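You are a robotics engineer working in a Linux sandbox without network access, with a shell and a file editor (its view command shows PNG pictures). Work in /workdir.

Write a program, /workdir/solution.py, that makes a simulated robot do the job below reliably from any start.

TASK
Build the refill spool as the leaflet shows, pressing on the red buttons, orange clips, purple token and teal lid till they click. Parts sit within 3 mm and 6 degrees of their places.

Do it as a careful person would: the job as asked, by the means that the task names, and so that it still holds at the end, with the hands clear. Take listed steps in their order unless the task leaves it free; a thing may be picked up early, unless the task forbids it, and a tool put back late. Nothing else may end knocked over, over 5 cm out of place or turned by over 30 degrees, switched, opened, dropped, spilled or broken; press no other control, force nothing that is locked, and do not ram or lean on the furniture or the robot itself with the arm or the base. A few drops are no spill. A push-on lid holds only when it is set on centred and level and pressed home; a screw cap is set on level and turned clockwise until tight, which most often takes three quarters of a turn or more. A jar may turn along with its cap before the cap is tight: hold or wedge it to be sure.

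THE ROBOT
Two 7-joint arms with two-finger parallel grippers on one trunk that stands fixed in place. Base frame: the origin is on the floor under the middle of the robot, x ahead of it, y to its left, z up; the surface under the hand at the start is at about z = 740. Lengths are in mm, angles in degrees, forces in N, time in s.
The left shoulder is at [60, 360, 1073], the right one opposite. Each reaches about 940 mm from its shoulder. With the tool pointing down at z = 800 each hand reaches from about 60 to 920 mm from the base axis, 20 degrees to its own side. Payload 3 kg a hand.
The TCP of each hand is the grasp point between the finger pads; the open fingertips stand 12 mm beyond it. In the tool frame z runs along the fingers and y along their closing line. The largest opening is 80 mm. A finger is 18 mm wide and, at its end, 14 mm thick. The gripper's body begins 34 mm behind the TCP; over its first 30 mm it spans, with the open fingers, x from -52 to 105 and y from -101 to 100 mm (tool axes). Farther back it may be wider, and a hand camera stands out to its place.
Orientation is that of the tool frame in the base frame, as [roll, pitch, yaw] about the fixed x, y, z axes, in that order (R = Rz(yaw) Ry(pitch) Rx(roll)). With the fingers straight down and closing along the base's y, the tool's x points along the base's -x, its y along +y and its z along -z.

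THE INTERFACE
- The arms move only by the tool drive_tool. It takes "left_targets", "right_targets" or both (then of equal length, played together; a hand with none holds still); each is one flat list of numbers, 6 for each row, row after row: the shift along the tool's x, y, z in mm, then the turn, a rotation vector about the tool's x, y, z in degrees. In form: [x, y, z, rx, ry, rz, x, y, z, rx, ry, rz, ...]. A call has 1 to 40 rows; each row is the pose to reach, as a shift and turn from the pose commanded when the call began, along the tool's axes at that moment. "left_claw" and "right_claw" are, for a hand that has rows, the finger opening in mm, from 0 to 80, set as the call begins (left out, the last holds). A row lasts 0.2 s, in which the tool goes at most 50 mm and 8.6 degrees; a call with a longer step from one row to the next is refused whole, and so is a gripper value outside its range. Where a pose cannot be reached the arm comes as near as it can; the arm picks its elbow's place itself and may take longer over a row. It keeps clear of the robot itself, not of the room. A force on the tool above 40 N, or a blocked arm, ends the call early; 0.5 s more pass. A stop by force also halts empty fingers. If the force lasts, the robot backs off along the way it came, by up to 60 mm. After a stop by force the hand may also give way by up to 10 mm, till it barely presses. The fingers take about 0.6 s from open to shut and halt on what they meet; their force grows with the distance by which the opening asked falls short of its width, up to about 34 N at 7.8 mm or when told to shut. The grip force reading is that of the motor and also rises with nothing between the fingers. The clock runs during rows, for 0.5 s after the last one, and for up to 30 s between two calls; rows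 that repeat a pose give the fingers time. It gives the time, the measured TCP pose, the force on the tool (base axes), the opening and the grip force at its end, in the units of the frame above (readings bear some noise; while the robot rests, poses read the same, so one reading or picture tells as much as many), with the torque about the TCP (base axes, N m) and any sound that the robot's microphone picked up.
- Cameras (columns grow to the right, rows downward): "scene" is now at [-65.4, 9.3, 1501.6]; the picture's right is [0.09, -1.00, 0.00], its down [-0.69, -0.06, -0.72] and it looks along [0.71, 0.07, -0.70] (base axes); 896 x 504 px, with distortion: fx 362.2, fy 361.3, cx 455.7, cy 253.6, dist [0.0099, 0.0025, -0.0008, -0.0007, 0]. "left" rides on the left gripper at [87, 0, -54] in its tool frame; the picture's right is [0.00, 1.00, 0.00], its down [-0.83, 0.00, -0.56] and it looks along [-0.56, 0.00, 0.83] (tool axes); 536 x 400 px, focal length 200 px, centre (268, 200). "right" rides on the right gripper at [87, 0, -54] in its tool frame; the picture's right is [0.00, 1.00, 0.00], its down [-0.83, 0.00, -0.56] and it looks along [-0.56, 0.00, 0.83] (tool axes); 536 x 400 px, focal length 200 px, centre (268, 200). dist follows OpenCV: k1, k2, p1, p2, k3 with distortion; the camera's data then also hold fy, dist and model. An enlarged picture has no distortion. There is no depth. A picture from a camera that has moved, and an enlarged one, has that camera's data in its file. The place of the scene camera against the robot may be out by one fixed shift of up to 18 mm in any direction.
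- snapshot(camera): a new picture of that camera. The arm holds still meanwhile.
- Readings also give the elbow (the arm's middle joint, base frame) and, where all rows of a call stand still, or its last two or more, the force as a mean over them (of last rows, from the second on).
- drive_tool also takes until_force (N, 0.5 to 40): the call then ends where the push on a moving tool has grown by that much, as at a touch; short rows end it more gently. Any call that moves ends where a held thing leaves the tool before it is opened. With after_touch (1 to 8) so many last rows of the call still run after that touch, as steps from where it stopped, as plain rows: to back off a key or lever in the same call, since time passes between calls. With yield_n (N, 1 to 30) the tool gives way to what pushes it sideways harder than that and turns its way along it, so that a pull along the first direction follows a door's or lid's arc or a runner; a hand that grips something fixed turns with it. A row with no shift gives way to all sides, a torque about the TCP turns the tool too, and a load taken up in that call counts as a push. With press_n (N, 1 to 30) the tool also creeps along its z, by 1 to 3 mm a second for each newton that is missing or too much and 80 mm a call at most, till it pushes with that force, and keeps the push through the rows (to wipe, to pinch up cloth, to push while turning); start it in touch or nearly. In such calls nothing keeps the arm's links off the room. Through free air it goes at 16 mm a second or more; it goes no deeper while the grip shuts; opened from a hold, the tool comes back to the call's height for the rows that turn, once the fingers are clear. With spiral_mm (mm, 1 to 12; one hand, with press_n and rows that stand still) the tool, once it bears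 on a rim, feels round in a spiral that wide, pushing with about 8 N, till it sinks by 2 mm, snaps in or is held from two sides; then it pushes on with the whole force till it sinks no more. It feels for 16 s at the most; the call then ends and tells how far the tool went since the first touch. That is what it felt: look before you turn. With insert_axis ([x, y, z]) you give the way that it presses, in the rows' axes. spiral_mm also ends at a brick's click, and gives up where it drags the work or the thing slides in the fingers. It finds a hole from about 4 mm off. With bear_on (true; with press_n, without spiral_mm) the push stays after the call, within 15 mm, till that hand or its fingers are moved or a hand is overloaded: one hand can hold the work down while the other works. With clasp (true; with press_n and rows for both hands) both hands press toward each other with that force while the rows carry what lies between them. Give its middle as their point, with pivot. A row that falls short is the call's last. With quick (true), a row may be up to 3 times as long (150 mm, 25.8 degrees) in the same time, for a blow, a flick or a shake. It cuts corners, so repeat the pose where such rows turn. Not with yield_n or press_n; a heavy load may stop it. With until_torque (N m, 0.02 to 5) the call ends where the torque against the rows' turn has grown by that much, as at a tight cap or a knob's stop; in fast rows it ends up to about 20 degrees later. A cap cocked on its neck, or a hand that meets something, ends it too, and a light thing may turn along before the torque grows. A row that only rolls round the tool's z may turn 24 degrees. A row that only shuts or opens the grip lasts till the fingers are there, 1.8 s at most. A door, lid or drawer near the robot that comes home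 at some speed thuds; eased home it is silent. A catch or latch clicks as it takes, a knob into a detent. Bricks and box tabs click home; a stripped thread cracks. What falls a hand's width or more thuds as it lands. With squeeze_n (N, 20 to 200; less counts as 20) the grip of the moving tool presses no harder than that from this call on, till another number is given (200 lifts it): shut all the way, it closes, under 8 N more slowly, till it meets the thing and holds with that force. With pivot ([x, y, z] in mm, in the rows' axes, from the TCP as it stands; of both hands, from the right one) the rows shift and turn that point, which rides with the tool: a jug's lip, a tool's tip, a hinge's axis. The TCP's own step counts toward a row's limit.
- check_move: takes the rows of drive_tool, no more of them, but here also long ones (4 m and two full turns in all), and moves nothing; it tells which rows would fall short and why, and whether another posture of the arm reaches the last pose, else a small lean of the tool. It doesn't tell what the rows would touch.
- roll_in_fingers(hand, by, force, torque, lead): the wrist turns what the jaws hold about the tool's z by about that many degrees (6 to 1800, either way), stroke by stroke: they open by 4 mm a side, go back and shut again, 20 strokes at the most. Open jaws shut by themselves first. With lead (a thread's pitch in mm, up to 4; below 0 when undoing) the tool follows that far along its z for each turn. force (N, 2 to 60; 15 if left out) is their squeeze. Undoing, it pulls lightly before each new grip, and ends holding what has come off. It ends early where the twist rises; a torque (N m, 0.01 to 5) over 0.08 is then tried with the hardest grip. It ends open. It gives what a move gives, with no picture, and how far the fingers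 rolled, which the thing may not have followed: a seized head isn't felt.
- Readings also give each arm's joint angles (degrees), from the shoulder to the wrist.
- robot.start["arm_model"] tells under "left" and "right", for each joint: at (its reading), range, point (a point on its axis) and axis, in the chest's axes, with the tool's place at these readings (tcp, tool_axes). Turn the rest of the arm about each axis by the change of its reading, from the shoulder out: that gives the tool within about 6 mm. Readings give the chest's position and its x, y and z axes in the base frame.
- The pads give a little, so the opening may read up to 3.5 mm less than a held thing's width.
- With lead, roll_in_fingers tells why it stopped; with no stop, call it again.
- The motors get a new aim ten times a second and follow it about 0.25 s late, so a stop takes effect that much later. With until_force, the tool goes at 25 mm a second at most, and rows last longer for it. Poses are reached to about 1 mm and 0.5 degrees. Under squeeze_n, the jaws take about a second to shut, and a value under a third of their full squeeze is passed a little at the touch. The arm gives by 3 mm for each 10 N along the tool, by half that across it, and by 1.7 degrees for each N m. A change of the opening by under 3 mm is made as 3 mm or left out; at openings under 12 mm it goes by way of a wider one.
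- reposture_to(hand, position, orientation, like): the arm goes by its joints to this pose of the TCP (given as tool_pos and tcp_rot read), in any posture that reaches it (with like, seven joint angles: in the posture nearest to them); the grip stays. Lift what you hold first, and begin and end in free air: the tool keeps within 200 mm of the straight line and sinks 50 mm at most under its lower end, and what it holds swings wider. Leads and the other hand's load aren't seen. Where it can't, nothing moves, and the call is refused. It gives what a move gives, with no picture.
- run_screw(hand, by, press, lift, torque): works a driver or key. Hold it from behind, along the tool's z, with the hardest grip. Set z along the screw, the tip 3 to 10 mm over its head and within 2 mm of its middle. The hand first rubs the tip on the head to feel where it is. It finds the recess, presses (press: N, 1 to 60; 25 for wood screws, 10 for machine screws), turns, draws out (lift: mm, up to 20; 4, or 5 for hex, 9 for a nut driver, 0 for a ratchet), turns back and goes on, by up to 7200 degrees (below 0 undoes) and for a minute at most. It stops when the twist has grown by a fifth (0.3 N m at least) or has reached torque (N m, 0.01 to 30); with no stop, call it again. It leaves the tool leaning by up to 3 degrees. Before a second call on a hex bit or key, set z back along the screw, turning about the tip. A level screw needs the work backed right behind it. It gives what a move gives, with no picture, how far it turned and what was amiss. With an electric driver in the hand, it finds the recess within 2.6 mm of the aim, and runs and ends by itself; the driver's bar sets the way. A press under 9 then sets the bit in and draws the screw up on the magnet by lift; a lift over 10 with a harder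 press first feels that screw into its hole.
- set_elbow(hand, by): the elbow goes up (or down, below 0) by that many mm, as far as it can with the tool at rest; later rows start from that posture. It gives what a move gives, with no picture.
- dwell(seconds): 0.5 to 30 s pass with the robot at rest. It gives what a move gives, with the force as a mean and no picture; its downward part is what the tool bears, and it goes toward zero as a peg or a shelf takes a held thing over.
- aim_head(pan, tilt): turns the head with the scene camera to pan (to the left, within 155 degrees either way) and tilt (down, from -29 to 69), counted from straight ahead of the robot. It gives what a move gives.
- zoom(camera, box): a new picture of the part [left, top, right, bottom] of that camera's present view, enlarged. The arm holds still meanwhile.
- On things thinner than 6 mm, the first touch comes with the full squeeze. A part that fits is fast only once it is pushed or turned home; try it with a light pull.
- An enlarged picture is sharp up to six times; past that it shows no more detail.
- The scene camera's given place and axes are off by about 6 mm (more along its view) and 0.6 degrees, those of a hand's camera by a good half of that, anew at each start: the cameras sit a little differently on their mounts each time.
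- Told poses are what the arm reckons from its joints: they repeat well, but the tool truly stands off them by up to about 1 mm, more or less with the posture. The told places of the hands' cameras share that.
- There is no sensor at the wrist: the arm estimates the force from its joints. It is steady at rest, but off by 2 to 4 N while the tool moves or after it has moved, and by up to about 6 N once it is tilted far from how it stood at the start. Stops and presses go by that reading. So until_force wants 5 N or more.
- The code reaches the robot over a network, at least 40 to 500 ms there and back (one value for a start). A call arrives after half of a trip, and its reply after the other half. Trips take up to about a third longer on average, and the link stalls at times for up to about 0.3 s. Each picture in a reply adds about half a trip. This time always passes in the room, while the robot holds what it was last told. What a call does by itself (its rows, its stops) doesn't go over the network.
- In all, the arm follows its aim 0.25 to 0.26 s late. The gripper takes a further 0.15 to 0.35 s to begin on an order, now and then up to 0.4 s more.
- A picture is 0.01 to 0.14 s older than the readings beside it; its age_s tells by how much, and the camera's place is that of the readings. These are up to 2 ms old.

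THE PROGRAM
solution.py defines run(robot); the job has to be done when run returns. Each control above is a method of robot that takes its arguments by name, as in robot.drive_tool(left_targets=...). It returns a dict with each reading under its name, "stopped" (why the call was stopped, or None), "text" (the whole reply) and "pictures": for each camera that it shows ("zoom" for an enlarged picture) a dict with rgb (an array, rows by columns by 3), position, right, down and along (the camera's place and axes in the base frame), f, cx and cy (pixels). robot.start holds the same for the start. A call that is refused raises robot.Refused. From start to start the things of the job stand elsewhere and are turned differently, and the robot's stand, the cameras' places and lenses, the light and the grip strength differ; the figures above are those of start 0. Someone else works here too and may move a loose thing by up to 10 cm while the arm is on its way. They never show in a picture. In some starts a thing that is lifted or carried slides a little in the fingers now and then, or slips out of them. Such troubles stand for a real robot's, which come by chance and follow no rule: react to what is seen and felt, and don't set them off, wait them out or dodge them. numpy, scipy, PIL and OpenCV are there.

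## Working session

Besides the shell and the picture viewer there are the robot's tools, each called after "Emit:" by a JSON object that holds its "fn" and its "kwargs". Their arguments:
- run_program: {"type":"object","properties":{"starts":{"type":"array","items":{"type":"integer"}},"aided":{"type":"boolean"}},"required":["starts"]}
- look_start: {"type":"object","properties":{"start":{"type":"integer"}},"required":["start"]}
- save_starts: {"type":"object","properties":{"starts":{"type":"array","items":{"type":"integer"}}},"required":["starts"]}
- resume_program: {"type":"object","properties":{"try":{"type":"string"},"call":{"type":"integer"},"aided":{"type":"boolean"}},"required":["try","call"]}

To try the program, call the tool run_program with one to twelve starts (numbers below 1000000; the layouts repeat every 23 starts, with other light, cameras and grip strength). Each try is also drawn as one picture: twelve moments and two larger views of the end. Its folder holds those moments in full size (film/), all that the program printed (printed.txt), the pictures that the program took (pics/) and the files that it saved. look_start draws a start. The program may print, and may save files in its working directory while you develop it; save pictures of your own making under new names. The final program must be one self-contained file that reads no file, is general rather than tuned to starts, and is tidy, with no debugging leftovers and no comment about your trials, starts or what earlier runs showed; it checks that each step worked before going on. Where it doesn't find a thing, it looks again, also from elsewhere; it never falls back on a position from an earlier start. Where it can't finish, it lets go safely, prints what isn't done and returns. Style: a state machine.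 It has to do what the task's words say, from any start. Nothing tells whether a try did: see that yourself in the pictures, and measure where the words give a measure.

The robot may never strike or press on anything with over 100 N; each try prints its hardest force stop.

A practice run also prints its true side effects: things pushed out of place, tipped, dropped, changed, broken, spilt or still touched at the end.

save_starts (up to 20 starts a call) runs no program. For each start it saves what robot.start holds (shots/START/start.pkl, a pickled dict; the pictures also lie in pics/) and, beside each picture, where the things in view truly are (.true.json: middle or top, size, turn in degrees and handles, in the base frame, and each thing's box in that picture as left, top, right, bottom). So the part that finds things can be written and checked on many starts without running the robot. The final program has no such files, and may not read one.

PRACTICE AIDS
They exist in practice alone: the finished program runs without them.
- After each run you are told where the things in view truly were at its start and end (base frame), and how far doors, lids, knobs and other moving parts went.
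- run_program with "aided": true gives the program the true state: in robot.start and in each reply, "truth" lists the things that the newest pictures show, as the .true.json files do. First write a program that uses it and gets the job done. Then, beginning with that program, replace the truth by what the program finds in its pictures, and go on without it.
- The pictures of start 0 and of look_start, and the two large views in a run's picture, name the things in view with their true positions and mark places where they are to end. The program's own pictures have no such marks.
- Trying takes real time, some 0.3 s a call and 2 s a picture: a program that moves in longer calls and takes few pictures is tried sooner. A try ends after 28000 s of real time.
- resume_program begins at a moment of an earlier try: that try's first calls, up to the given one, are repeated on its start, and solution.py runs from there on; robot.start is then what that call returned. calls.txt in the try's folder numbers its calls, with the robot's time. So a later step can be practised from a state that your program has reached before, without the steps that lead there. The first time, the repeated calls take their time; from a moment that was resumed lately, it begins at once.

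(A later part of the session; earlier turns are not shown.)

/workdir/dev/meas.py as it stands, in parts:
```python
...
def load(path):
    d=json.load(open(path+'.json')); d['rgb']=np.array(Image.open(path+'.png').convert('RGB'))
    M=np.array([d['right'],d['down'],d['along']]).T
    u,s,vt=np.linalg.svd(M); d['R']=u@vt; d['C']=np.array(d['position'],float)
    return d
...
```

```bash
cd /workdir; grep '^go' runs/004_start0/printed.txt | cut -c1-190; python3 - <<'EOF'
import pickle,numpy as np,sys
sys.path.insert(0,'dev')
from PIL import Image,ImageDraw
L=pickle.load(open('runs/004_start0/log.pkl','rb'))
print(L[0]['keys'])
for i,l in enumerate(L):
    p=l['pic'];R=l['R']
    print(i,l['tag'],l['hand'],np.round(R.T@(p['position']-l['pos']),2),np.round(R.T@p['along'],4),np.round(R.T@p['right'],4),p['f'])
def m(idx,out):
    W=Image.new('RGB',(536*3,400*((len(idx)+2)//3)))
    for k,i in enumerate(idx):
        im=Image.fromarray(L[i]['pic']['rgb']); ImageDraw.Draw(im).text((3,3),str(i)+L[i]['tag'],fill=(255,255,0)); W.paste(im,(k%3*536,k//3*400))
    W.save(out)
m([6,7,9,11,12,14,15,16,17],'pics/m1.png'); m([23,24,25,26,27,28,29,30,31][:len(L)-23],'pics/m2.png')
EOF
```

```text
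go left [794.2  93.  870.9] err [0.4  1.4  0.65] [-0.   0.1  0. ] F [-0.1, -1.4, 0.4] w 80.0 q [17.2, 58.3, 4.7, 57.4, -4.4, 64.7, 21.6] stop None t 2.4 real 1.1 []
go left [794.7  94.3 870.9] err [-0.53  0.43  0.15] [ 0.07 -0.07 -0.1 ] F [-1.1, -1.3, -0.8] w 80.0 q [13.3, 58.3, 11.5, 58.1, -11.0, 64.5, -20.9] stop None t 6.4 real 0.8 []
go left [796.   72.3 880.3] err [0.3  0.03 0.22] [ 0.1 -0.1 -0.1] F [-0.5, -0.9, 0.3] w 80.0 q [12.3, 61.9, 17.9, 51.4, -17.1, 68.7, -62.8] stop None t 10.4 real 0.8 []
go left [814.3 111.3 856.8] err [ 0.07 -0.43  0.08] [-0.07  0.35 -0.2 ] F [-0.6, -1.3, 0.2] w 80.0 q [7.6, 66.9, 23.1, 46.9, -22.4, 69.8, -110.0] stop None t 14.4 real 0.9 []
go left [821.9  93.  856.8] err [-0.72 -0.2  -0.62] [-0.  -0.1 -0.3] F [-1.0, -0.5, 0.0] w 80.0 q [11.4, 76.0, 26.5, 30.1, -26.4, 76.8, -155.6] stop None t 18.5 real 1.0 []
go left [740  93 900] err [0.8 0.6 0.7] [-0.1 -0.   0.1] F [-0.2, -1.8, -1.4] w 80.0 q [7.2, 44.7, 19.0, 79.7, -15.6, 58.1, -60.5] stop None t 23.7 real 1.4 []
go left [696.6  93.  885.5] err [-0.81 -0.   -0.5 ] [-0.1  -0.    0.17] F [1.1, -1.0, -0.4] w 80.0 q [26.1, 32.2, -3.1, 106.0, -9.1, 28.4, 31.4] stop None t 26.7 real 1.9 []
go left [699.5  93.  850.7] err [ 0.41 -0.2   0.95] [-0.18 -0.3   0.12] F [-1.0, 0.0, -0.9] w 80.0 q [33.8, 36.2, -12.2, 110.4, -16.8, 11.4, 41.3] stop None t 29.9 real 0.5 []
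go left [833.4  93.  885.3] err [-8.34 -1.   -1.89] [-0.2 -1.  -0. ] F [-0.5, -1.4, -1.9] w 80.0 q [18.7, 73.0, 2.2, 28.8, -2.4, 77.2, 19.8] stop None t 33.9 real 0.9 []
go left [723.7 315.  860.7] err [-0.22  0.9   0.67] [-0.1 -0.2 -0.2] F [0.3, -1.6, -1.3] w 80.0 q [3.0, 35.0, 0.8, 100.6, -0.6, 44.2, 4.0] stop None t 38.5 real 1.2 []
go left [658.  281.8 851. ] err [0.9  0.21 0.32] [-0. -0.  0.] F [0.5, -0.2, -1.4] w 80.0 q [-10.4, 28.9, 18.1, 115.2, -14.2, 37.9, -73.2] stop None t 43.7 real 1.5 []
go left [658.  347.  838.3] err [ 0.2  -0.72  0.43] [-0.1 -0.   0.2] F [-1.0, -3.1, -0.6] w 80.0 q [-15.5, 29.5, 16.8, 116.4, -13.8, 36.0, -79.4] stop None t 47.0 real 0.5 []
go left [851.1 329.  895.8] err [-0.38 -0.2  -0.32] [-0.   0.2  0.2] F [-1.2, -1.4, -1.0] w 80.0 q [2.2, 60.3, 0.0, 49.9, 0.0, 70.0, 2.5] stop None t 52.4 real 1.5 []
go left [714.7 347.  858.7] err [ 0.57  0.5  -0.66] [ 0.19 -0.3  -0.03] F [0.1, -1.4, -0.5] w 80.0 q [1.8, 30.0, -0.8, 118.4, -0.9, 11.4, 2.0] stop None t 56.3 real 0.8 []
go left [805.2 347.  862.1] err [-0.26 -0.2   0.48] [-0.   0.  -0.2] F [0.3, -0.1, -0.2] w 80.0 q [0.9, 49.2, 0.1, 74.9, -0.1, 55.9, 0.9] stop None t 59.8 real 0.6 []
go left [658.7 506.  858.7] err [-0.93 -0.5   0.54] [-0.   0.1  0.4] F [0.7, -1.5, 0.6] w 80.0 q [-21.0, 25.3, 7.7, 126.4, 9.2, 9.3, -23.0] stop None t 64.0 real 0.9 []
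go left [773.2 506.  886. ] err [-0.05  0.7  -0.02] [-0.1  0.1  0. ] F [-0.9, -0.4, -0.1] w 80.0 q [-11.3, 43.8, -0.5, 81.0, 0.5, 55.4, -11.9] stop None t 67.4 real 0.6 []
go left [600 400 950] err [-0.5  0.5  1.3] [-0.1 -0.1 -0.2] F [-0.7, -0.5, -1.0] w 80.0 q [-5.7, 8.0, 1.4, 127.7, -0.1, 44.3, -4.4] stop None t 71.6 real 0.9 []
go right [ 770.6 -144.   861.9] err [0.09 0.1  0.72] [-0.1  0.2  0. ] F [-1.3, -0.1, -0.5] w 80.0 q [13.9, 49.0, 4.2, 75.4, -3.9, 55.9, 18.9] stop None t 73.5 real 0.9 []
go right [ 769.8 -142.2  861.9] err [ 0.15 -0.15 -0.58] [-0.14 -0.    0.2 ] F [-1.2, 0.7, 0.6] w 80.0 q [8.4, 49.5, 12.0, 75.8, -11.2, 55.9, -22.6] stop None t 77.6 real 0.8 []
go right [ 769.8 -145.8  861.9] err [-0.25  0.55 -0.08] [ 0.14 -0.   -0.1 ] F [-1.4, -1.1, -0.5] w 80.0 q [19.7, 48.5, -3.9, 76.5, 3.8, 55.0, 59.9] stop None t 82.8 real 1.3 []
go right [ 768.  -146.6  861.9] err [ 0.5  -0.19  0.32] [ 0.2 -0.2 -0.3] F [-0.9, 0.7, -0.7] w 80.0 q [25.5, 48.7, -12.0, 77.2, 11.2, 55.0, 101.4] stop None t 86.9 real 0.9 []
go right [ 765.4 -144.   861.9] err [ 1.41 -1.    0.52] [-0.37  0.06 49.5 ] F [-0.1, -0.4, 0.3] w 80.0 q [59.8, 82.3, -80.1, 72.7, 79.4, 82.8, 118.9] stop None t 91.2 real 1.1 []
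go right [ 740 -144  900] err [ 0.3 -0.2 -0.2] [ 0.5 -0.2  0.1] F [-0.4, -0.6, -1.1] w 80.0 q [65.6, 76.7, -80.6, 81.4, 75.9, 82.9, 76.0] stop None t 95.2 real 0.9 []
go right [ 671.5 -144.   850.7] err [-0.79  0.7  -0.05] [-0.45 -0.   -0.01] F [0.4, -0.6, -2.6] w 80.0 q [90.3, 79.5, -75.9, 113.6, 96.8, 49.9, -26.8] stop None t 98.2 real 1.5 []
go right [ 879.8 -300.   827.7] err [ 0.94  2.3  -0.54] [-0.1   0.2   0.28] F [-1.4, 1.0, -0.9] w 80.0 q [31.3, 87.3, -73.4, 46.7, 78.9, 70.4, -14.6] stop None t 103.3 real 1.3 []
go right [ 849.7 -300.   807.7] err [-0.34 -1.7  -0.28] [ 0.33 -0.    0.03] F [0.8, 1.7, -1.8] w 80.0 q [50.7, 82.5, -64.3, 80.7, 102.5, 36.7, -41.9] stop None t 107.8 real 1.0 []
go right [ 781.4 -310.   803.9] err [-0.33 -0.1   0.28] [-0.2  0.  -0.2] F [-1.1, 0.7, -0.7] w 80.0 q [47.1, 79.0, -69.1, 77.4, 73.8, 72.4, -25.5] stop None t 111.7 real 0.8 []
go right [ 632.7 -255.   787.4] err [-0.57 -0.2   0.12] [-0.1  0.1  0.3] F [-1.2, 0.3, -1.8] w 80.0 q [74.2, 71.1, -69.3, 113.0, 79.1, 64.2, -33.0] stop None t 115.5 real 0.8 []
go right [ 608.  -247.   796.7] err [ 0.5  -0.01  0.04] [ 0.2  -0.1  -0.47] F [-0.2, -0.2, 0.1] w 80.0 q [84.9, 81.1, -74.8, 115.5, 74.1, 65.9, 66.4] stop None t 120.8 real 1.4 []
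go right [613.  -56.  796.7] err [-0.09  0.3   0.24] [-0.19 -0.3  -0.05] F [-0.7, 0.1, -1.0] w 80.0 q [94.3, 75.3, -68.8, 110.5, 86.4, 50.4, -13.8] stop None t 126.0 real 1.5 []
go right [ 700 -380  800] err [-0.5  0.  -1.5] [0.2 0.3 0.2] F [0.0, -0.5, -0.4] w 0.0 q [55.0, 75.5, -71.0, 100.0, 78.2, 69.6, -40.6] stop None t 130.6 real 1.0 []
go right [ 700 -380  760] err [0.4 0.  1. ] [ 0.2 -0.3 -0.4] F [-1.2, -0.6, -1.2] w 0.0 q [53.9, 78.6, -68.3, 98.7, 81.6, 67.0, -40.5] stop None t 131.6 real 0.5 []
go right [ 700 -380  745] err [0.5 0.2 7. ] [-0.3 -0.   0.1] F [-0.2, -0.3, -1.9] w 0.0 q [53.4, 79.2, -67.4, 98.0, 81.4, 66.2, -40.7] stop stopped in row 8 (right hand): the force on the to
go right [ 700 -380  800] err [-0.6 -0.5 -0.7] [ 0.3 -0.2  0.1] F [-1.1, -0.3, -1.9] w 0.0 q [55.3, 75.5, -71.2, 100.4, 78.7, 69.4, -40.8] stop None t 136.4 real 0.5 []
go right [ 700 -380  800] err [ 0.6 -0.4  0.3] [-0.3  0.3  0.1] F [-1.5, -0.2, -1.3] w 0.0 q [55.2, 75.7, -71.3, 99.8, 77.8, 69.7, -40.2] stop None t 137.2 real 0.4 []
['stopped', 'text', '2.31 times; it has an f, cx and cy of its own', 'pictures']
0 post left [ 86.8  -0.6 -53.4] [-0.5626  0.0019  0.8266] [ 0.0017  1.     -0.0011] 461.7
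1 post left [ 86.13  -0.75 -53.5 ] [-0.5619  0.0028  0.8272] [ 0.0026  1.     -0.0016] 463.7
2 post left [ 85.59  -0.26 -53.25] [-0.5617  0.0025  0.8274] [ 0.0029  1.     -0.001 ] 453.9
3 post left [ 85.92   0.59 -53.75] [-0.5613  0.0011  0.8277] [3.1e-03 1.0e+00 7.0e-04] 464.8
4 post left [ 86.6    0.85 -53.45] [-0.5615  0.0009  0.8274] [2.2e-03 1.0e+00 4.0e-04] 465.8
5 post left [ 86.59  -1.27 -53.54] [-0.5618  0.0035  0.8272] [ 0.0029  1.     -0.0021] 634.5
6 post left [ 86.76  -0.82 -53.31] [-0.5629  0.0027  0.8266] [ 0.0018  1.     -0.0019] 560.9
7 postz left [ 86.76  -0.82 -53.31] [-0.5629  0.0027  0.8266] [ 0.0018  1.     -0.0019] 940.5
8 post left [ 86.99  -0.8  -53.38] [-0.563   0.0026  0.8264] [ 3.4e-03  1.0e+00 -9.0e-04] 423.4
9 pin left [ 86.99  -0.8  -53.38] [-0.563   0.0025  0.8264] [ 3.4e-03  1.0e+00 -8.0e-04] 1193.2
10 stave left [ 86.5   -0.81 -53.45] [-0.5627  0.0022  0.8267] [ 2.6e-03  1.0e+00 -9.0e-04] 704.8
11 stave left [ 85.8  -0.  -53.4] [-0.5617  0.0017  0.8273] [3.4e-03 1.0e+00 2.0e-04] 768.7
12 stave left [ 8.561e+01 -5.000e-02 -5.365e+01] [-0.5608  0.0017  0.828 ] [3.3e-03 1.0e+00 1.0e-04] 898.3
13 coil left [ 86.6   -0.8  -53.55] [-0.5622  0.002   0.827 ] [ 0.0018  1.     -0.0012] 489.2
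14 cart left [ 86.96  -0.59 -53.65] [-0.5631  0.0019  0.8265] [ 0.0016  1.     -0.0012] 1012.0
15 cart left [ 86.91  -0.51 -53.7 ] [-0.5624  0.0018  0.8269] [ 2.7e-03  1.0e+00 -4.0e-04] 787.7
16 sleeve left [ 86.51  -1.31 -53.6 ] [-0.5626  0.0026  0.8267] [ 0.0028  1.0001 -0.0013] 832.8
17 sleeve left [ 86.61  -1.04 -53.4 ] [-0.5632  0.0018  0.8264] [ 2.9e-03  1.0e+00 -4.0e-04] 720.2
18 collar right [ 86.19   1.   -53.85] [-0.5631  0.0026  0.8263] [ 3.2e-03  1.0e+00 -9.0e-04] 441.7
19 collar right [ 85.8    0.52 -54.15] [-0.563   0.002   0.8264] [ 2.2000e-03  1.0001e+00 -1.0000e-03] 439.0
20 collar right [ 86.93   0.68 -53.95] [-0.5616  0.0025  0.8274] [ 0.0016  1.     -0.002 ] 440.8
21 collar right [ 87.39   0.29 -53.79] [-0.5611  0.0016  0.8278] [ 2.5e-03  1.0e+00 -1.0e-04] 440.8
22 collar right [ 87.52  -0.29 -54.01] [-0.5614  0.0016  0.8276] [ 2.9000e-03  1.0001e+00 -2.0000e-04] 440.8
23 collar right [ 85.85   0.65 -53.72] [-0.5623  0.0029  0.827 ] [ 0.0028  1.     -0.0016] 563.8
24 collarz right [ 85.85   0.65 -53.72] [-0.5623  0.0029  0.827 ] [ 0.0028  1.     -0.0016] 1193.2
25 lid right [ 85.93   0.6  -53.78] [-0.5623  0.0028  0.8271] [ 0.0021  1.     -0.0019] 1126.0
26 lid right [ 85.88   0.72 -53.78] [-0.5623  0.0032  0.8269] [ 0.0017  1.     -0.0025] 1139.6
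27 token right [ 86.2    0.61 -53.7 ] [-0.5633  0.0026  0.8263] [ 3.1e-03  1.0e+00 -9.0e-04] 1164.4
28 clip right [ 86.38   0.76 -53.7 ] [-0.5633  0.002   0.8262] [ 0.0022  1.     -0.0011] 1193.2
29 clip right [ 87.23   0.56 -54.28] [-0.5611  0.0021  0.8278] [ 0.0017  1.     -0.0014] 1193.2
30 button right [ 86.06   0.79 -53.78] [-0.5634  0.002   0.8262] [ 0.0019  1.     -0.0011] 1193.2
```

View /workdir/pics/m1.png

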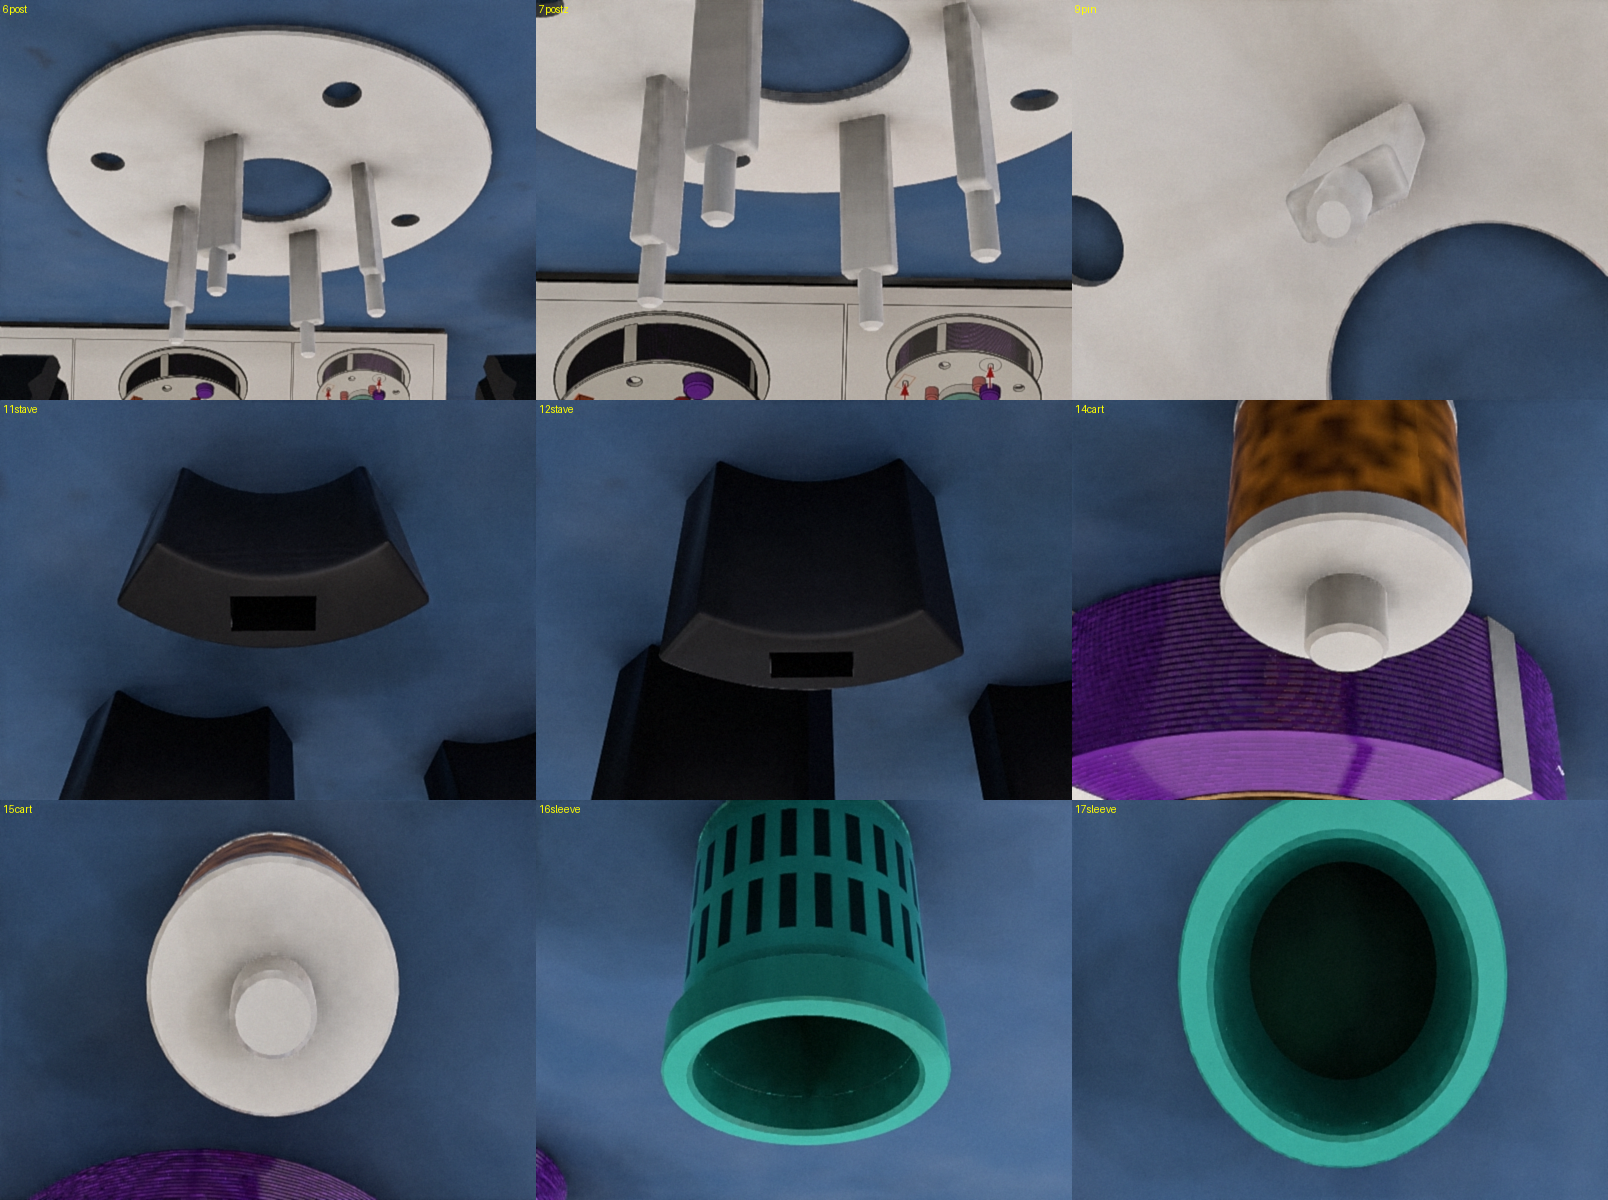

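View /workdir/pics/m2.png

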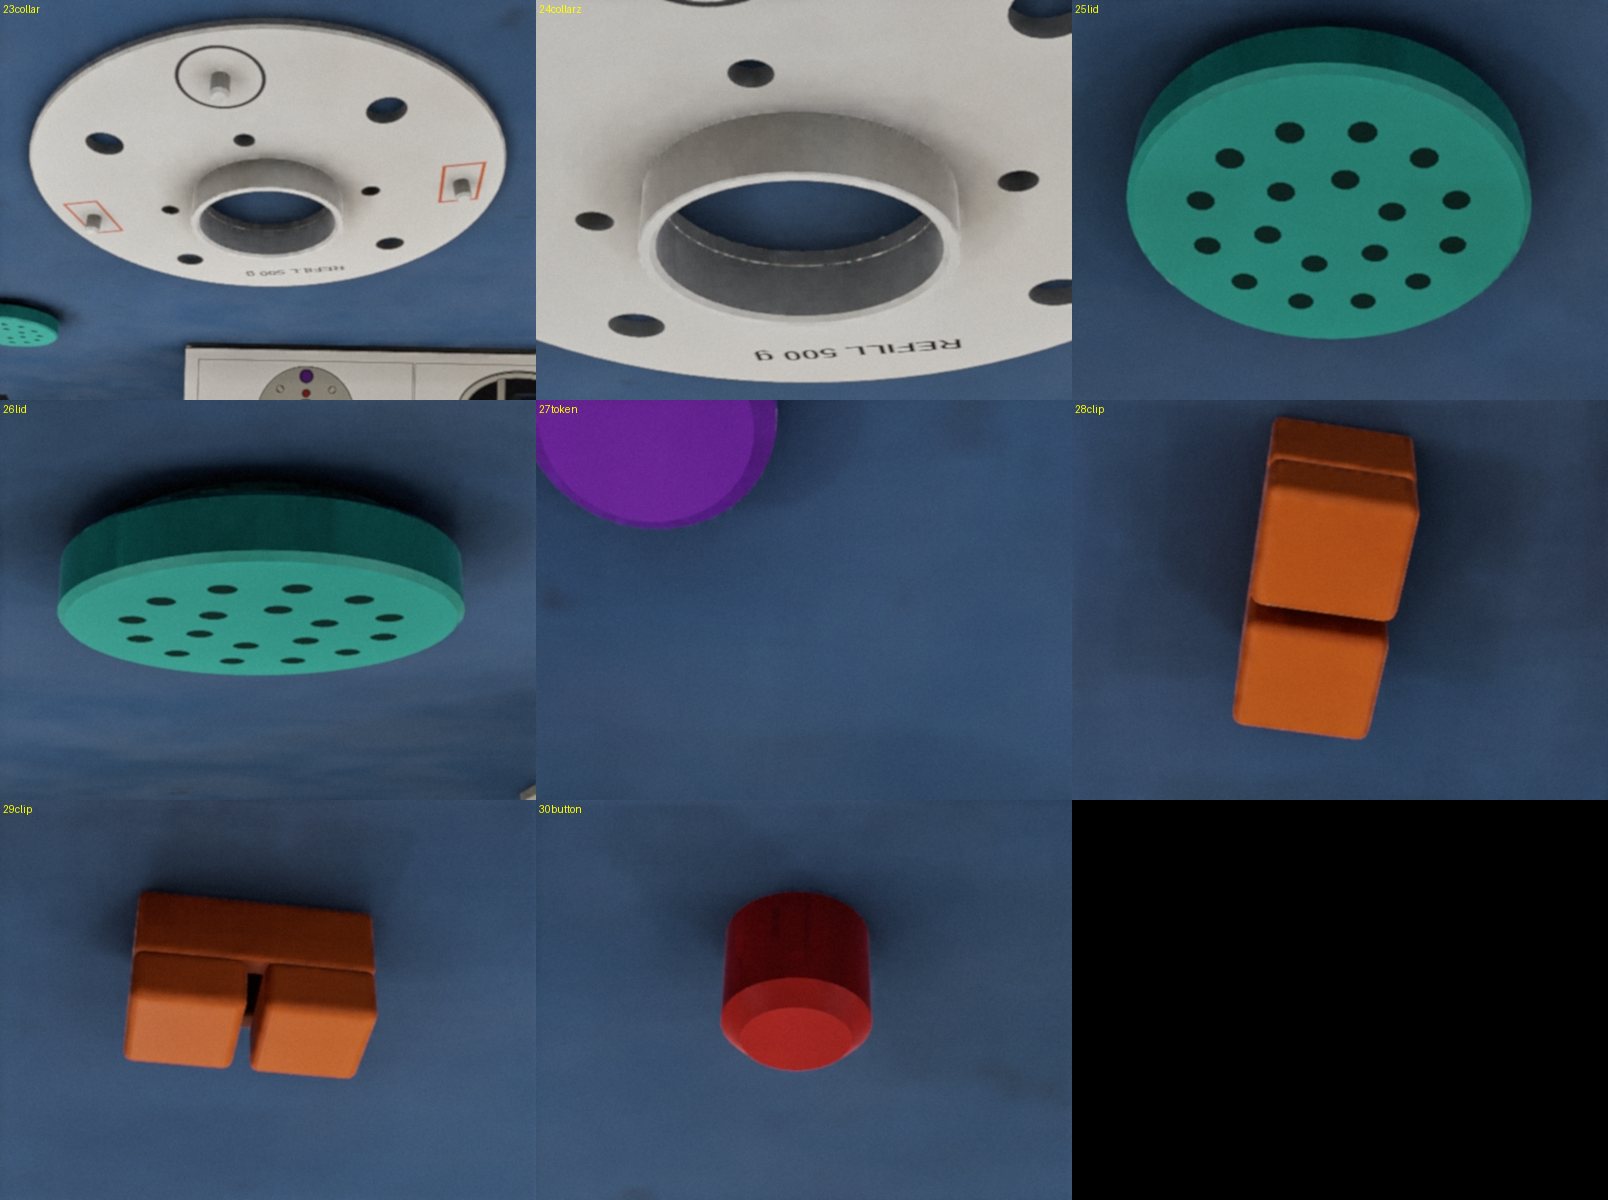

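```bash
cd /workdir; cat > dev/ba1.py <<'EOF'
import numpy as np, pickle, cv2, sys
from scipy.spatial.transform import Rotation as Rot
from scipy.optimize import least_squares
from scipy.ndimage import map_coordinates, gaussian_filter
from PIL import Image
def Rz(a): return Rot.from_euler('z',a,degrees=True).as_matrix()
def rv(w): return Rot.from_rotvec(np.radians(w)).as_matrix()
def camof(l):
    p=l['pic']; M=np.array([p['right'],p['down'],p['along']]).T
    u,s,vt=np.linalg.svd(M); return np.array(p['position'],float),u@vt
def proj(l,C,R,P):
    p=l['pic']; c=(P-C)@R
    return np.c_[p['cx']+p['f']*c[:,0]/c[:,2],p['cy']+p['f']*c[:,1]/c[:,2]]
def circle(cx,cy,z,r,n,sign):
    a=np.linspace(0,2*np.pi,n,endpoint=False); d=np.c_[np.cos(a),np.sin(a),0*a]
    return np.array([cx,cy,z])+r*d, sign*d   # points, outward direction
def search(ch,uv,n,reach):
    s=np.arange(-reach,reach+.01,.5)
    xy=uv[:,None,:]+s[None,:,None]*n[:,None,:]
    v=map_coordinates(ch,[xy[...,1],xy[...,0]],order=1,mode='constant',cval=np.nan)
    g=-(v[:,2:]-v[:,:-2]); s=s[1:-1]
    ok=np.isfinite(g).all(1); g=np.nan_to_num(g)
    k=np.clip(g.argmax(1),1,len(s)-2); i=np.arange(len(k))
    a,b,c=g[i,k-1],g[i,k],g[i,k+1]
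    d=s[k]+.5*np.clip(.5*(a-c)/np.minimum(a-2*b+c,-1e-6),-1,1)
    return uv+d[:,None]*n, ok&(b>12)
def model(g,kind):
    E=[circle(0,0,0,g[0],120,1)]
    if kind=='post': E.append(circle(0,0,0,g[1],40,-1))
    for a in np.radians([45,135,225,315]): E.append(circle(g[2]*np.cos(a),g[2]*np.sin(a),0,g[3],20,-1))
    if kind=='collar':
        for a in np.radians([0,90,180,270]): E.append(circle(g[1]*np.cos(a),g[1]*np.sin(a),0,g[4],16,-1))
    return np.vstack([e[0] for e in E]),np.vstack([e[1] for e in E])
L=pickle.load(open('runs/004_start0/log.pkl','rb'))
for kind,P0,yaw,g in [('post',[796,93,743],-66,[88,26,68,6,4]),('collar',[768,-144,743],-79,[88,39,68,6,3.5])]:
    V=[l for l in L if l['tag']==kind]; P0=np.array(P0,float); g=np.array(g,float)
    X=np.zeros((len(V),6))
    def cams(X): 
        out=[]
        for l,x in zip(V,X):
            C,R=camof(l); out.append((C+x[:3],R@rv(x[3:])))
        return out
    chs=[gaussian_filter(l['pic']['rgb'][...,0].astype(float),0.8) for l in V]
    for reach in [20,14,8,4,3,3]:
        obs=[]
        for l,(C,R),ch in zip(V,cams(X),chs):
            P,N=model(g,kind); P=P@Rz(yaw).T+P0; N=N@Rz(yaw).T
            uv=proj(l,C,R,P); t=proj(l,C,R,P+.01*np.cross(N,[0,0,1]))-uv; n=np.c_[t[:,1],-t[:,0]]; n/=np.linalg.norm(n,axis=1)[:,None]
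            n*=np.sign(((proj(l,C,R,P+.01*N)-uv)*n).sum(1))[:,None]
            e,ok=search(ch,uv,n,reach); obs.append((e,n,ok))
        def res(x):
            gg=np.r_[88,x[:4]]; XX=x[5:].reshape(-1,6); P,_=model(gg,kind); P=P@Rz(yaw).T+P0
            return np.concatenate([(((proj(l,C,R,P)-e)*n).sum(1)+x[4])[ok] for l,(C,R),(e,n,ok) in zip(V,cams(XX),obs)])
        r=least_squares(res,np.r_[g[1:],0,X.ravel()],loss='cauchy',f_scale=max(.3,reach/8),max_nfev=30)
        g[1:]=r.x[:4]; X=r.x[5:].reshape(-1,6)
    print(kind,'geom',g.round(2),'bias',r.x[4].round(2),'rms',np.median(abs(r.fun)).round(3))
    for l,(C,R) in zip(V,cams(X)):
        C0,R0=camof(l)
        print(np.round(l['q']),'cam err world',(C-C0).round(2),'in tool',(l['R'].T@(C-C0)).round(2),'mount',(l['R'].T@(C-l['pos'])).round(2),'rot',Rot.from_matrix(R0.T@R).as_rotvec(degrees=True).round(2))
    for name in ['cam','tcp']:
        def res2(x):
            out=[]
            for l,(C,R) in zip(V,cams(X)):
                C0,R0=camof(l)
                Cw=rv([0,0,x[9]])@(C-P0)+P0+x[6:9]; Rw=rv([0,0,x[9]])@R
                Cm=(C0+l['R']@x[:3]) if name=='cam' else l['pos']+l['R']@(x[:3]+[86.5,0,-53.6]); Rm=R0@rv(x[3:6])
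                # compare where each puts the flange
                out+=list(Rm@Rw.T@(P0+x[6:9]-Cw)+Cm-(P0+x[6:9]))+list(Rot.from_matrix(Rm@Rw.T).as_rotvec(degrees=True)*3)
            return np.array(out)
        r=least_squares(res2,np.zeros(10))
        print(name,r.x.round(2),'rms',np.sqrt((r.fun**2).mean()).round(3)); print(r.fun.reshape(-1,6).round(2))
    pickle.dump((V,cams(X),P0,yaw),open(f'dev/cams_{kind}.pkl','wb'))
EOF
python3 dev/ba1.py
```

```text
post geom [88.   25.74 66.08  6.09 73.72] bias -0.28 rms 0.166
[17. 58.  5. 58. -4. 64. 22.] cam err world [-2.16  1.42  3.59] in tool [ 2.16  1.42 -3.59] mount [ 88.96   0.82 -56.99] rot [-0.17 -0.24  0.38]
[ 13.  58.  12.  58. -11.  64. -21.] cam err world [-1.39  2.79  3.7 ] in tool [ 2.95  1.   -3.69] mount [ 89.08   0.26 -57.2 ] rot [-0.26 -0.26  0.36]
[ 12.  62.  18.  52. -17.  69. -63.] cam err world [-0.13  3.24  3.75] in tool [ 3.25 -0.11 -3.75] mount [ 88.84  -0.37 -57.  ] rot [-0.26 -0.19  0.39]
[   8.   67.   23.   47.  -22.   70. -110.] cam err world [1.28 2.59 3.47] in tool [ 2.72 -0.94 -3.48] mount [ 88.64  -0.35 -57.24] rot [-0.24 -0.14  0.4 ]
[  11.   76.   26.   30.  -26.   77. -155.] cam err world [1.53 1.14 3.59] in tool [ 1.53 -1.14 -3.59] mount [ 88.13  -0.29 -57.04] rot [-0.17 -0.11  0.44]
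[ 26.  32.  -3. 106.  -9.  28.  31.] cam err world [-1.9   2.02  3.75] in tool [ 0.87  2.01 -4.11] mount [ 87.46   0.74 -57.65] rot [ 0.09 -0.3   0.28]
[ 34.  36. -12. 110. -17.  11.  41.] cam err world [-2.52  0.98  3.68] in tool [ 0.71  0.97 -4.4 ] mount [ 87.47   0.16 -57.72] rot [ 0.17 -0.13  0.13]
[19. 73.  2. 29. -2. 77. 20.] cam err world [-1.87  1.17  3.77] in tool [ 1.79  1.17 -3.81] mount [ 88.78   0.37 -57.19] rot [-0.15 -0.28  0.36]
cam [ 1.66 -0.47 -3.39 -0.12 -0.    0.09  0.15 -1.08 -0.36  0.33] rms 0.233
[[ 0.18 -0.1   0.07  0.12  0.17  0.13]
 [-0.04 -0.   -0.16  0.43  0.15  0.1 ]
 [-0.13 -0.02 -0.17  0.42  0.04  0.06]
 [ 0.04 -0.1   0.03  0.39 -0.13  0.03]
 [ 0.12  0.03  0.07  0.31 -0.14  0.06]
 [-0.09 -0.04  0.2   0.15 -0.63  0.05]
 [ 0.03  0.17  0.04  0.12 -0.86 -0.6 ]
 [-0.12  0.07 -0.08  0.21  0.09  0.16]]
tcp [ 1.84 -0.25 -2.81 -0.12 -0.06  0.17  0.32 -0.17 -0.78  0.23] rms 0.245
[[ 0.13 -0.38  0.11  0.09  0.16  0.13]
 [-0.05  0.02 -0.22  0.4   0.17  0.1 ]
 [ 0.02  0.14  0.02  0.41  0.07  0.06]
 [-0.02 -0.06 -0.29  0.4  -0.1   0.03]
 [ 0.02 -0.04  0.06  0.34 -0.13  0.06]
 [-0.2   0.24  0.1   0.19 -0.64  0.05]
 [ 0.06  0.04  0.23  0.21 -0.87 -0.58]
 [ 0.04  0.04 -0.02  0.18  0.08  0.16]]
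collar geom [88.   40.13 66.22  6.17  3.43] bias 0.05 rms 0.126
[14. 49.  4. 76. -4. 56. 19.] cam err world [ 4.01  0.01 -9.14] in tool [-4.03  0.01  9.14] mount [ 82.17   1.01 -44.71] rot [ 0.03 -0.07 -0.08]
[  8.  49.  12.  76. -11.  56. -22.] cam err world [ 1.92  2.62 -9.37] in tool [-3.23  0.53  9.36] mount [ 82.57   1.04 -44.79] rot [ 0.05 -0.03 -0.08]
[20. 48. -4. 76.  4. 55. 60.] cam err world [ 3.83 -3.47 -9.3 ] in tool [-5.18  0.22  9.29] mount [ 81.75   0.9  -44.65] rot [-0.03 -0.02 -0.08]
[ 26.  49. -12.  77.  11.  55. 101.] cam err world [ 0.92 -5.9  -9.11] in tool [-5.93  0.88  9.09] mount [ 81.46   1.17 -44.7 ] rot [-0.    0.   -0.04]
[ 60.  82. -80.  73.  79.  83. 119.] cam err world [-2.39 -5.64 -9.13] in tool [-5.81  1.81  9.15] mount [ 81.71   1.53 -44.85] rot [ 0.06  0.04 -0.04]
[ 90.  80. -76. 114.  97.  50. -26.] cam err world [ 8.27 -0.27 -5.87] in tool [-5.02 -0.2   8.82] mount [ 80.83   0.45 -44.9 ] rot [ 0.44  0.03 -0.05]
cam [-4.61  1.33  8.45  0.1  -0.02 -0.05  0.28  1.48  0.75 -0.01] rms 0.231
[[ 0.11  0.04 -0.17  0.19  0.21  0.08]
 [-0.02  0.01  0.08 -0.04  0.18 -0.  ]
 [-0.13 -0.03 -0.08  0.3   0.23 -0.02]
 [ 0.1   0.12 -0.24  0.3   0.06  0.03]
 [ 0.07 -0.03 -0.11  0.2   0.04 -0.04]
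 [-0.12 -0.11  0.52 -0.08 -1.02 -0.06]]
tcp [-4.55  1.47  9.2   0.1  -0.06  0.01 -0.01  0.64 -0.34 -0.09] rms 0.228
[[ 0.02 -0.11 -0.07  0.17  0.21  0.08]
 [ 0.08 -0.05 -0.12 -0.06  0.16 -0.  ]
 [-0.06  0.09 -0.08  0.29  0.24 -0.02]
 [ 0.11  0.15 -0.09  0.3   0.08  0.03]
 [-0.03 -0.11 -0.17  0.21  0.05 -0.04]
 [-0.12  0.02  0.53 -0.   -1.02 -0.04]]
```

```bash
cd /workdir; cat > dev/ba2.py <<'EOF'
exec(open('dev/ba1.py').read().split("L=pickle")[0])
L=pickle.load(open('runs/004_start0/log.pkl','rb'))
cals={}
for kind,P0,yaw,g,c0 in [('post',[796,93,743],-66,[88,25.7,66.1,6.1,4],[1.8,-.25,-2.8]),('collar',[768,-144,743],-79,[88,40.1,66.2,6.1,3.4],[-4.5,1.5,9.2])]:
  for free in [(),('f',),('bias',),('R',),('f','bias','R')]:
    V=[l for l in L if l['tag']==kind]
    x=np.r_[c0,0,0,0,P0,yaw,g,0,0].astype(float) # 0-5 cal,6-9 pose,10-14 geom,15 bias,16 f
    idx=[0,1,2,3,4,5,6,7,8,9,11,12,13,14]+[dict(f=16,bias=15,R=10)[k] for k in free]
    def cams(x):
        out=[]
        for l in V:
            C,R=camof(l); out.append((l['pos']+l['R']@(x[:3]+[86.5,0,-53.6]),R@rv(x[3:6])))
        return out
    def pj(l,C,R,P,x):
        p=l['pic']; c=np.array([p['cx']-.5,p['cy']-.5]); return (proj(l,C,R,P)-.5-c)*(1+x[16]/100)+c
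    chs=[gaussian_filter(l['pic']['rgb'][...,0].astype(float),0.8) for l in V]
    for reach in [14,8,4,3,3]:
        obs=[]
        for l,(C,R),ch in zip(V,cams(x),chs):
            P,N=model(x[10:15],kind); P=P@Rz(x[9]).T+x[6:9]; N=N@Rz(x[9]).T
            uv=pj(l,C,R,P,x); t=pj(l,C,R,P+.01*np.cross(N,[0,0,1]),x)-uv; n=np.c_[t[:,1],-t[:,0]]; n/=np.linalg.norm(n,axis=1)[:,None]
            n*=np.sign(((pj(l,C,R,P+.01*N,x)-uv)*n).sum(1))[:,None]
            e,ok=search(ch,uv,n,reach); obs.append((e,n,ok))
        def res(y):
            xx=x.copy(); xx[idx]=y
            P,_=model(xx[10:15],kind); P=P@Rz(xx[9]).T+xx[6:9]
            return np.concatenate([(((pj(l,C,R,P,xx)-e)*n).sum(1)+xx[15])[ok] for l,(C,R),(e,n,ok) in zip(V,cams(xx),obs)])
        r=least_squares(res,x[idx],loss='cauchy',f_scale=max(.5,reach/8),max_nfev=30); x[idx]=r.x
    print(kind,free,x.round(2).tolist(),np.median(abs(r.fun)).round(3))
    if free==('bias',): cals[V[0]['hand']]=x[:6].copy()
pickle.dump(cals,open('dev/cals0.pkl','wb'))
EOF
python3 dev/ba2.py
```

```text
post () [2.13, -0.04, -4.57, -0.14, -0.18, 0.2, 796.34, 92.89, 743.88, -65.81, 88.0, 25.91, 66.16, 6.22, 4.0, 0.0, 0.0] 0.297
post ('f',) [1.28, -0.07, -3.49, -0.06, -0.17, 0.19, 796.33, 92.88, 743.6, -65.8, 88.0, 25.9, 66.15, 6.21, 1102.09, 0.0, -0.58] 0.288
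post ('bias',) [1.99, -0.04, -4.17, -0.12, -0.18, 0.2, 796.35, 92.89, 743.64, -65.82, 88.0, 25.79, 66.09, 6.12, -1094.72, -0.2, 0.0] 0.281
post ('R',) [2.04, -0.01, -4.21, -0.14, -0.18, 0.2, 796.36, 92.89, 743.72, -65.81, 87.9, 25.88, 66.09, 6.21, 1.84, 0.0, 0.0] 0.296
post ('f', 'bias', 'R') [0.63, -0.05, -2.15, 0.04, -0.17, 0.19, 796.34, 92.88, 742.61, -65.8, 88.03, 25.73, 66.05, 6.07, -67329914.75, -0.29, -0.79] 0.293
collar () [-4.66, 1.38, 6.4, 0.17, -0.08, -0.03, 768.04, -143.36, 745.36, -79.04, 88.0, 40.14, 66.24, 6.15, 3.4, 0.0, 0.0] 0.215
collar ('f',) [-5.59, 1.43, 7.61, 0.28, -0.11, 0.02, 768.04, -143.36, 744.96, -79.1, 88.0, 40.13, 66.22, 6.15, 3.4, 0.0, -0.66] 0.22
collar ('bias',) [-4.51, 1.39, 6.1, 0.15, -0.09, -0.02, 768.04, -143.36, 745.51, -79.05, 88.0, 40.19, 66.33, 6.25, 3.5, 0.22, 0.0] 0.184
collar ('R',) [2.57, 1.81, -15.93, 0.12, -0.18, 0.11, 768.0, -143.27, 753.23, -79.21, 95.82, 43.68, 72.09, 6.69, 3.71, 0.0, 0.0] 0.176
collar ('f', 'bias', 'R') [3.37, 1.98, -22.32, 0.25, -0.22, 0.15, 767.99, -143.24, 756.1, -79.27, 98.88, 45.13, 74.48, 7.06, 3.97, 0.3, -1.65] 0.161
```

```bash
cd /workdir; cat > dev/ov.py <<'EOF'
exec(open('dev/ba1.py').read().split("L=pickle")[0])
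L=pickle.load(open('runs/004_start0/log.pkl','rb'))
cals={'left':np.array([2.13,-.04,-4.7,-.14,-.18,.2]),'right':np.array([-4.66,1.38,7.8,.17,-.08,-.03])}
def cam(l):
    x=cals[l['hand']]; C,R=camof(l); return l['pos']+l['R']@(x[:3]+[86.5,0,-53.6]),R@rv(x[3:6])
def back(l,uv,z,CR=None):
    C,R=CR or cam(l); p=l['pic']; uv=np.atleast_2d(uv).astype(float)+.5
    r=np.c_[(uv[:,0]-p['cx'])/p['f'],(uv[:,1]-p['cy'])/p['f'],np.ones(len(uv))]@R.T
    return C+r*((z-C[2])/r[:,2])[:,None]
def overlay(l,curves,CR=None,k=2,gain=1):
    C,R=CR or cam(l)
    im=cv2.resize((255*(l['pic']['rgb']/255.)**(1/gain)).astype(np.uint8),None,fx=k,fy=k,interpolation=cv2.INTER_CUBIC)
    for P in curves:
        for u,v in (proj(l,C,R,P))*k-.5:
            if 0<=u<im.shape[1]-1 and 0<=v<im.shape[0]-1: im[int(round(v)),int(round(u))]=(255,255,0) if im[int(round(v)),int(round(u))].mean()<150 else (255,0,0)
    return im
def circ(c,z,r,n=200): return circle(c[0],c[1],z,r,n,1)[0]
def fitc(l,c,z,r,ch,sign=1,arc=(0,360),free='xyr',reach=(8,4,2,2),CR=None):
    C,R=CR or cam(l); x=np.array([c[0],c[1],z,r],float); idx=['xyzr'.index(k) for k in free]
    a=np.radians(np.linspace(*arc,100)); d=np.c_[np.cos(a),np.sin(a),0*a]
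    f=lambda x: proj(l,C,R,x[:3]+x[3]*d)-.5
    ch=gaussian_filter(ch.astype(float),.8)
    for rc in reach:
        uv=f(x); t=np.gradient(uv,axis=0); n=np.c_[t[:,1],-t[:,0]]; n/=np.linalg.norm(n,axis=1)[:,None]
        n*=np.sign(((f(x+[0,0,0,.01])-uv)*n).sum(1))[:,None]*sign
        e,ok=search(ch*10,uv,n,rc)
        def res(y):
            xx=x.copy(); xx[idx]=y; return ((f(xx)-e)*n).sum(1)[ok]
        r_=least_squares(res,x[idx],loss='cauchy',f_scale=max(.4,rc/6)); x[idx]=r_.x
    return x.round(2),np.median(abs(r_.fun)).round(2)
EOF
cat > dev/t1.py <<'EOF'
exec(open('dev/ov.py').read())
ch=lambda i,w: L[i]['pic']['rgb'].astype(float)@np.array(w)
R_=[1,0,0];G_=[0,1,0];B_=[0,0,1]
print('post top',fitc(L[6],(796.3,92.9),744,88,ch(6,R_),free='xyz'))
x=fitc(L[6],(796.3,92.9),744,88,ch(6,R_),free='xyz')[0]
print('post bottom',fitc(L[6],x[:2],740,88,ch(6,R_),arc=(140,220),free='z',reach=(2,2)))
print('cart top',fitc(L[15],(753,347),781,21.5,ch(15,R_),free='xyz'), fitc(L[14],(753,347),781,21,ch(14,R_),free='xyz'))
print('sleeve',fitc(L[17],(697,506),802,28,ch(17,[0,1,-.7]),free='xyr'), fitc(L[17],(697,506),802,22,ch(17,G_),sign=-1))
print('lid',fitc(L[25],(910,-300),753,27,ch(25,G_),free='xyr'))
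print('coil',fitc(L[13],(877,329),784,78,ch(13,[1,-1,0]),free='xyr',arc=(-100,100)))
def post(c,yaw,z0):
    out=[circ(c,z0,88,600),circ(c,z0-4,88,300),circ(c,z0,25.75),circ(c,z0-4,25.75,100)]
    for k in range(4):
        R=Rz(yaw+90*k); p=R@[40,0,0]+[*c,0]
        out+=[circ(p,z0+58,2,20),circ(p,z0+57,3,30),circ(p,z0+44,3,30)]
        for z in (0,44):
            sq=np.array([[-3,-7],[3,-7],[3,7],[-3,7],[-3,-7]],float); pts=np.vstack([np.linspace(sq[i],sq[i+1],15) for i in range(4)])
            out.append(np.c_[pts,np.full(60,z0+z)]@R.T+p)
    return out
Image.fromarray(overlay(L[7],post(x[:2],-65.8,x[2]),k=3)).save('pics/o1.png')
c=(768.04,-143.36)
x=fitc(L[23],c,744,88,ch(23,R_),free='xyz')[0]; print(x); c=x[:2]; z0=x[2]
cur=[circ(c,z0,88,600),circ(c,z0-4,88,300),circ(c,z0,28.5),circ(c,z0+12,28.5),circ(c,z0+12,25.75),circ(c,z0-4,25.75)]
for k in range(4):
    p=Rz(-79.05+90*k)@[40,0,0]+[*c,0]; cur.append(circ(p,z0,3.5,40))
Image.fromarray(overlay(L[24],cur,k=3)).save('pics/o2.png')
EOF
python3 dev/t1.py
```

```text
post top (array([795.17,  92.77, 744.27,  88.  ]), np.float64(0.35))
post bottom (array([795.17,  92.77, 741.59,  88.  ]), np.float64(0.13))
cart top (array([752.41, 347.48, 781.22,  21.5 ]), np.float64(0.12)) (array([749.12, 347.54, 784.05,  21.  ]), np.float64(0.21))
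sleeve (array([696.61, 506.  , 802.  ,  28.01]), np.float64(0.12)) (array([696.58, 506.  , 802.  ,  22.05]), np.float64(0.09))
lid (array([ 909.61, -299.94,  753.  ,   27.15]), np.float64(0.21))
coil (array([876.02, 329.31, 784.  ,  77.74]), np.float64(0.13))
[ 766.69 -143.28  744.76   88.  ]
```

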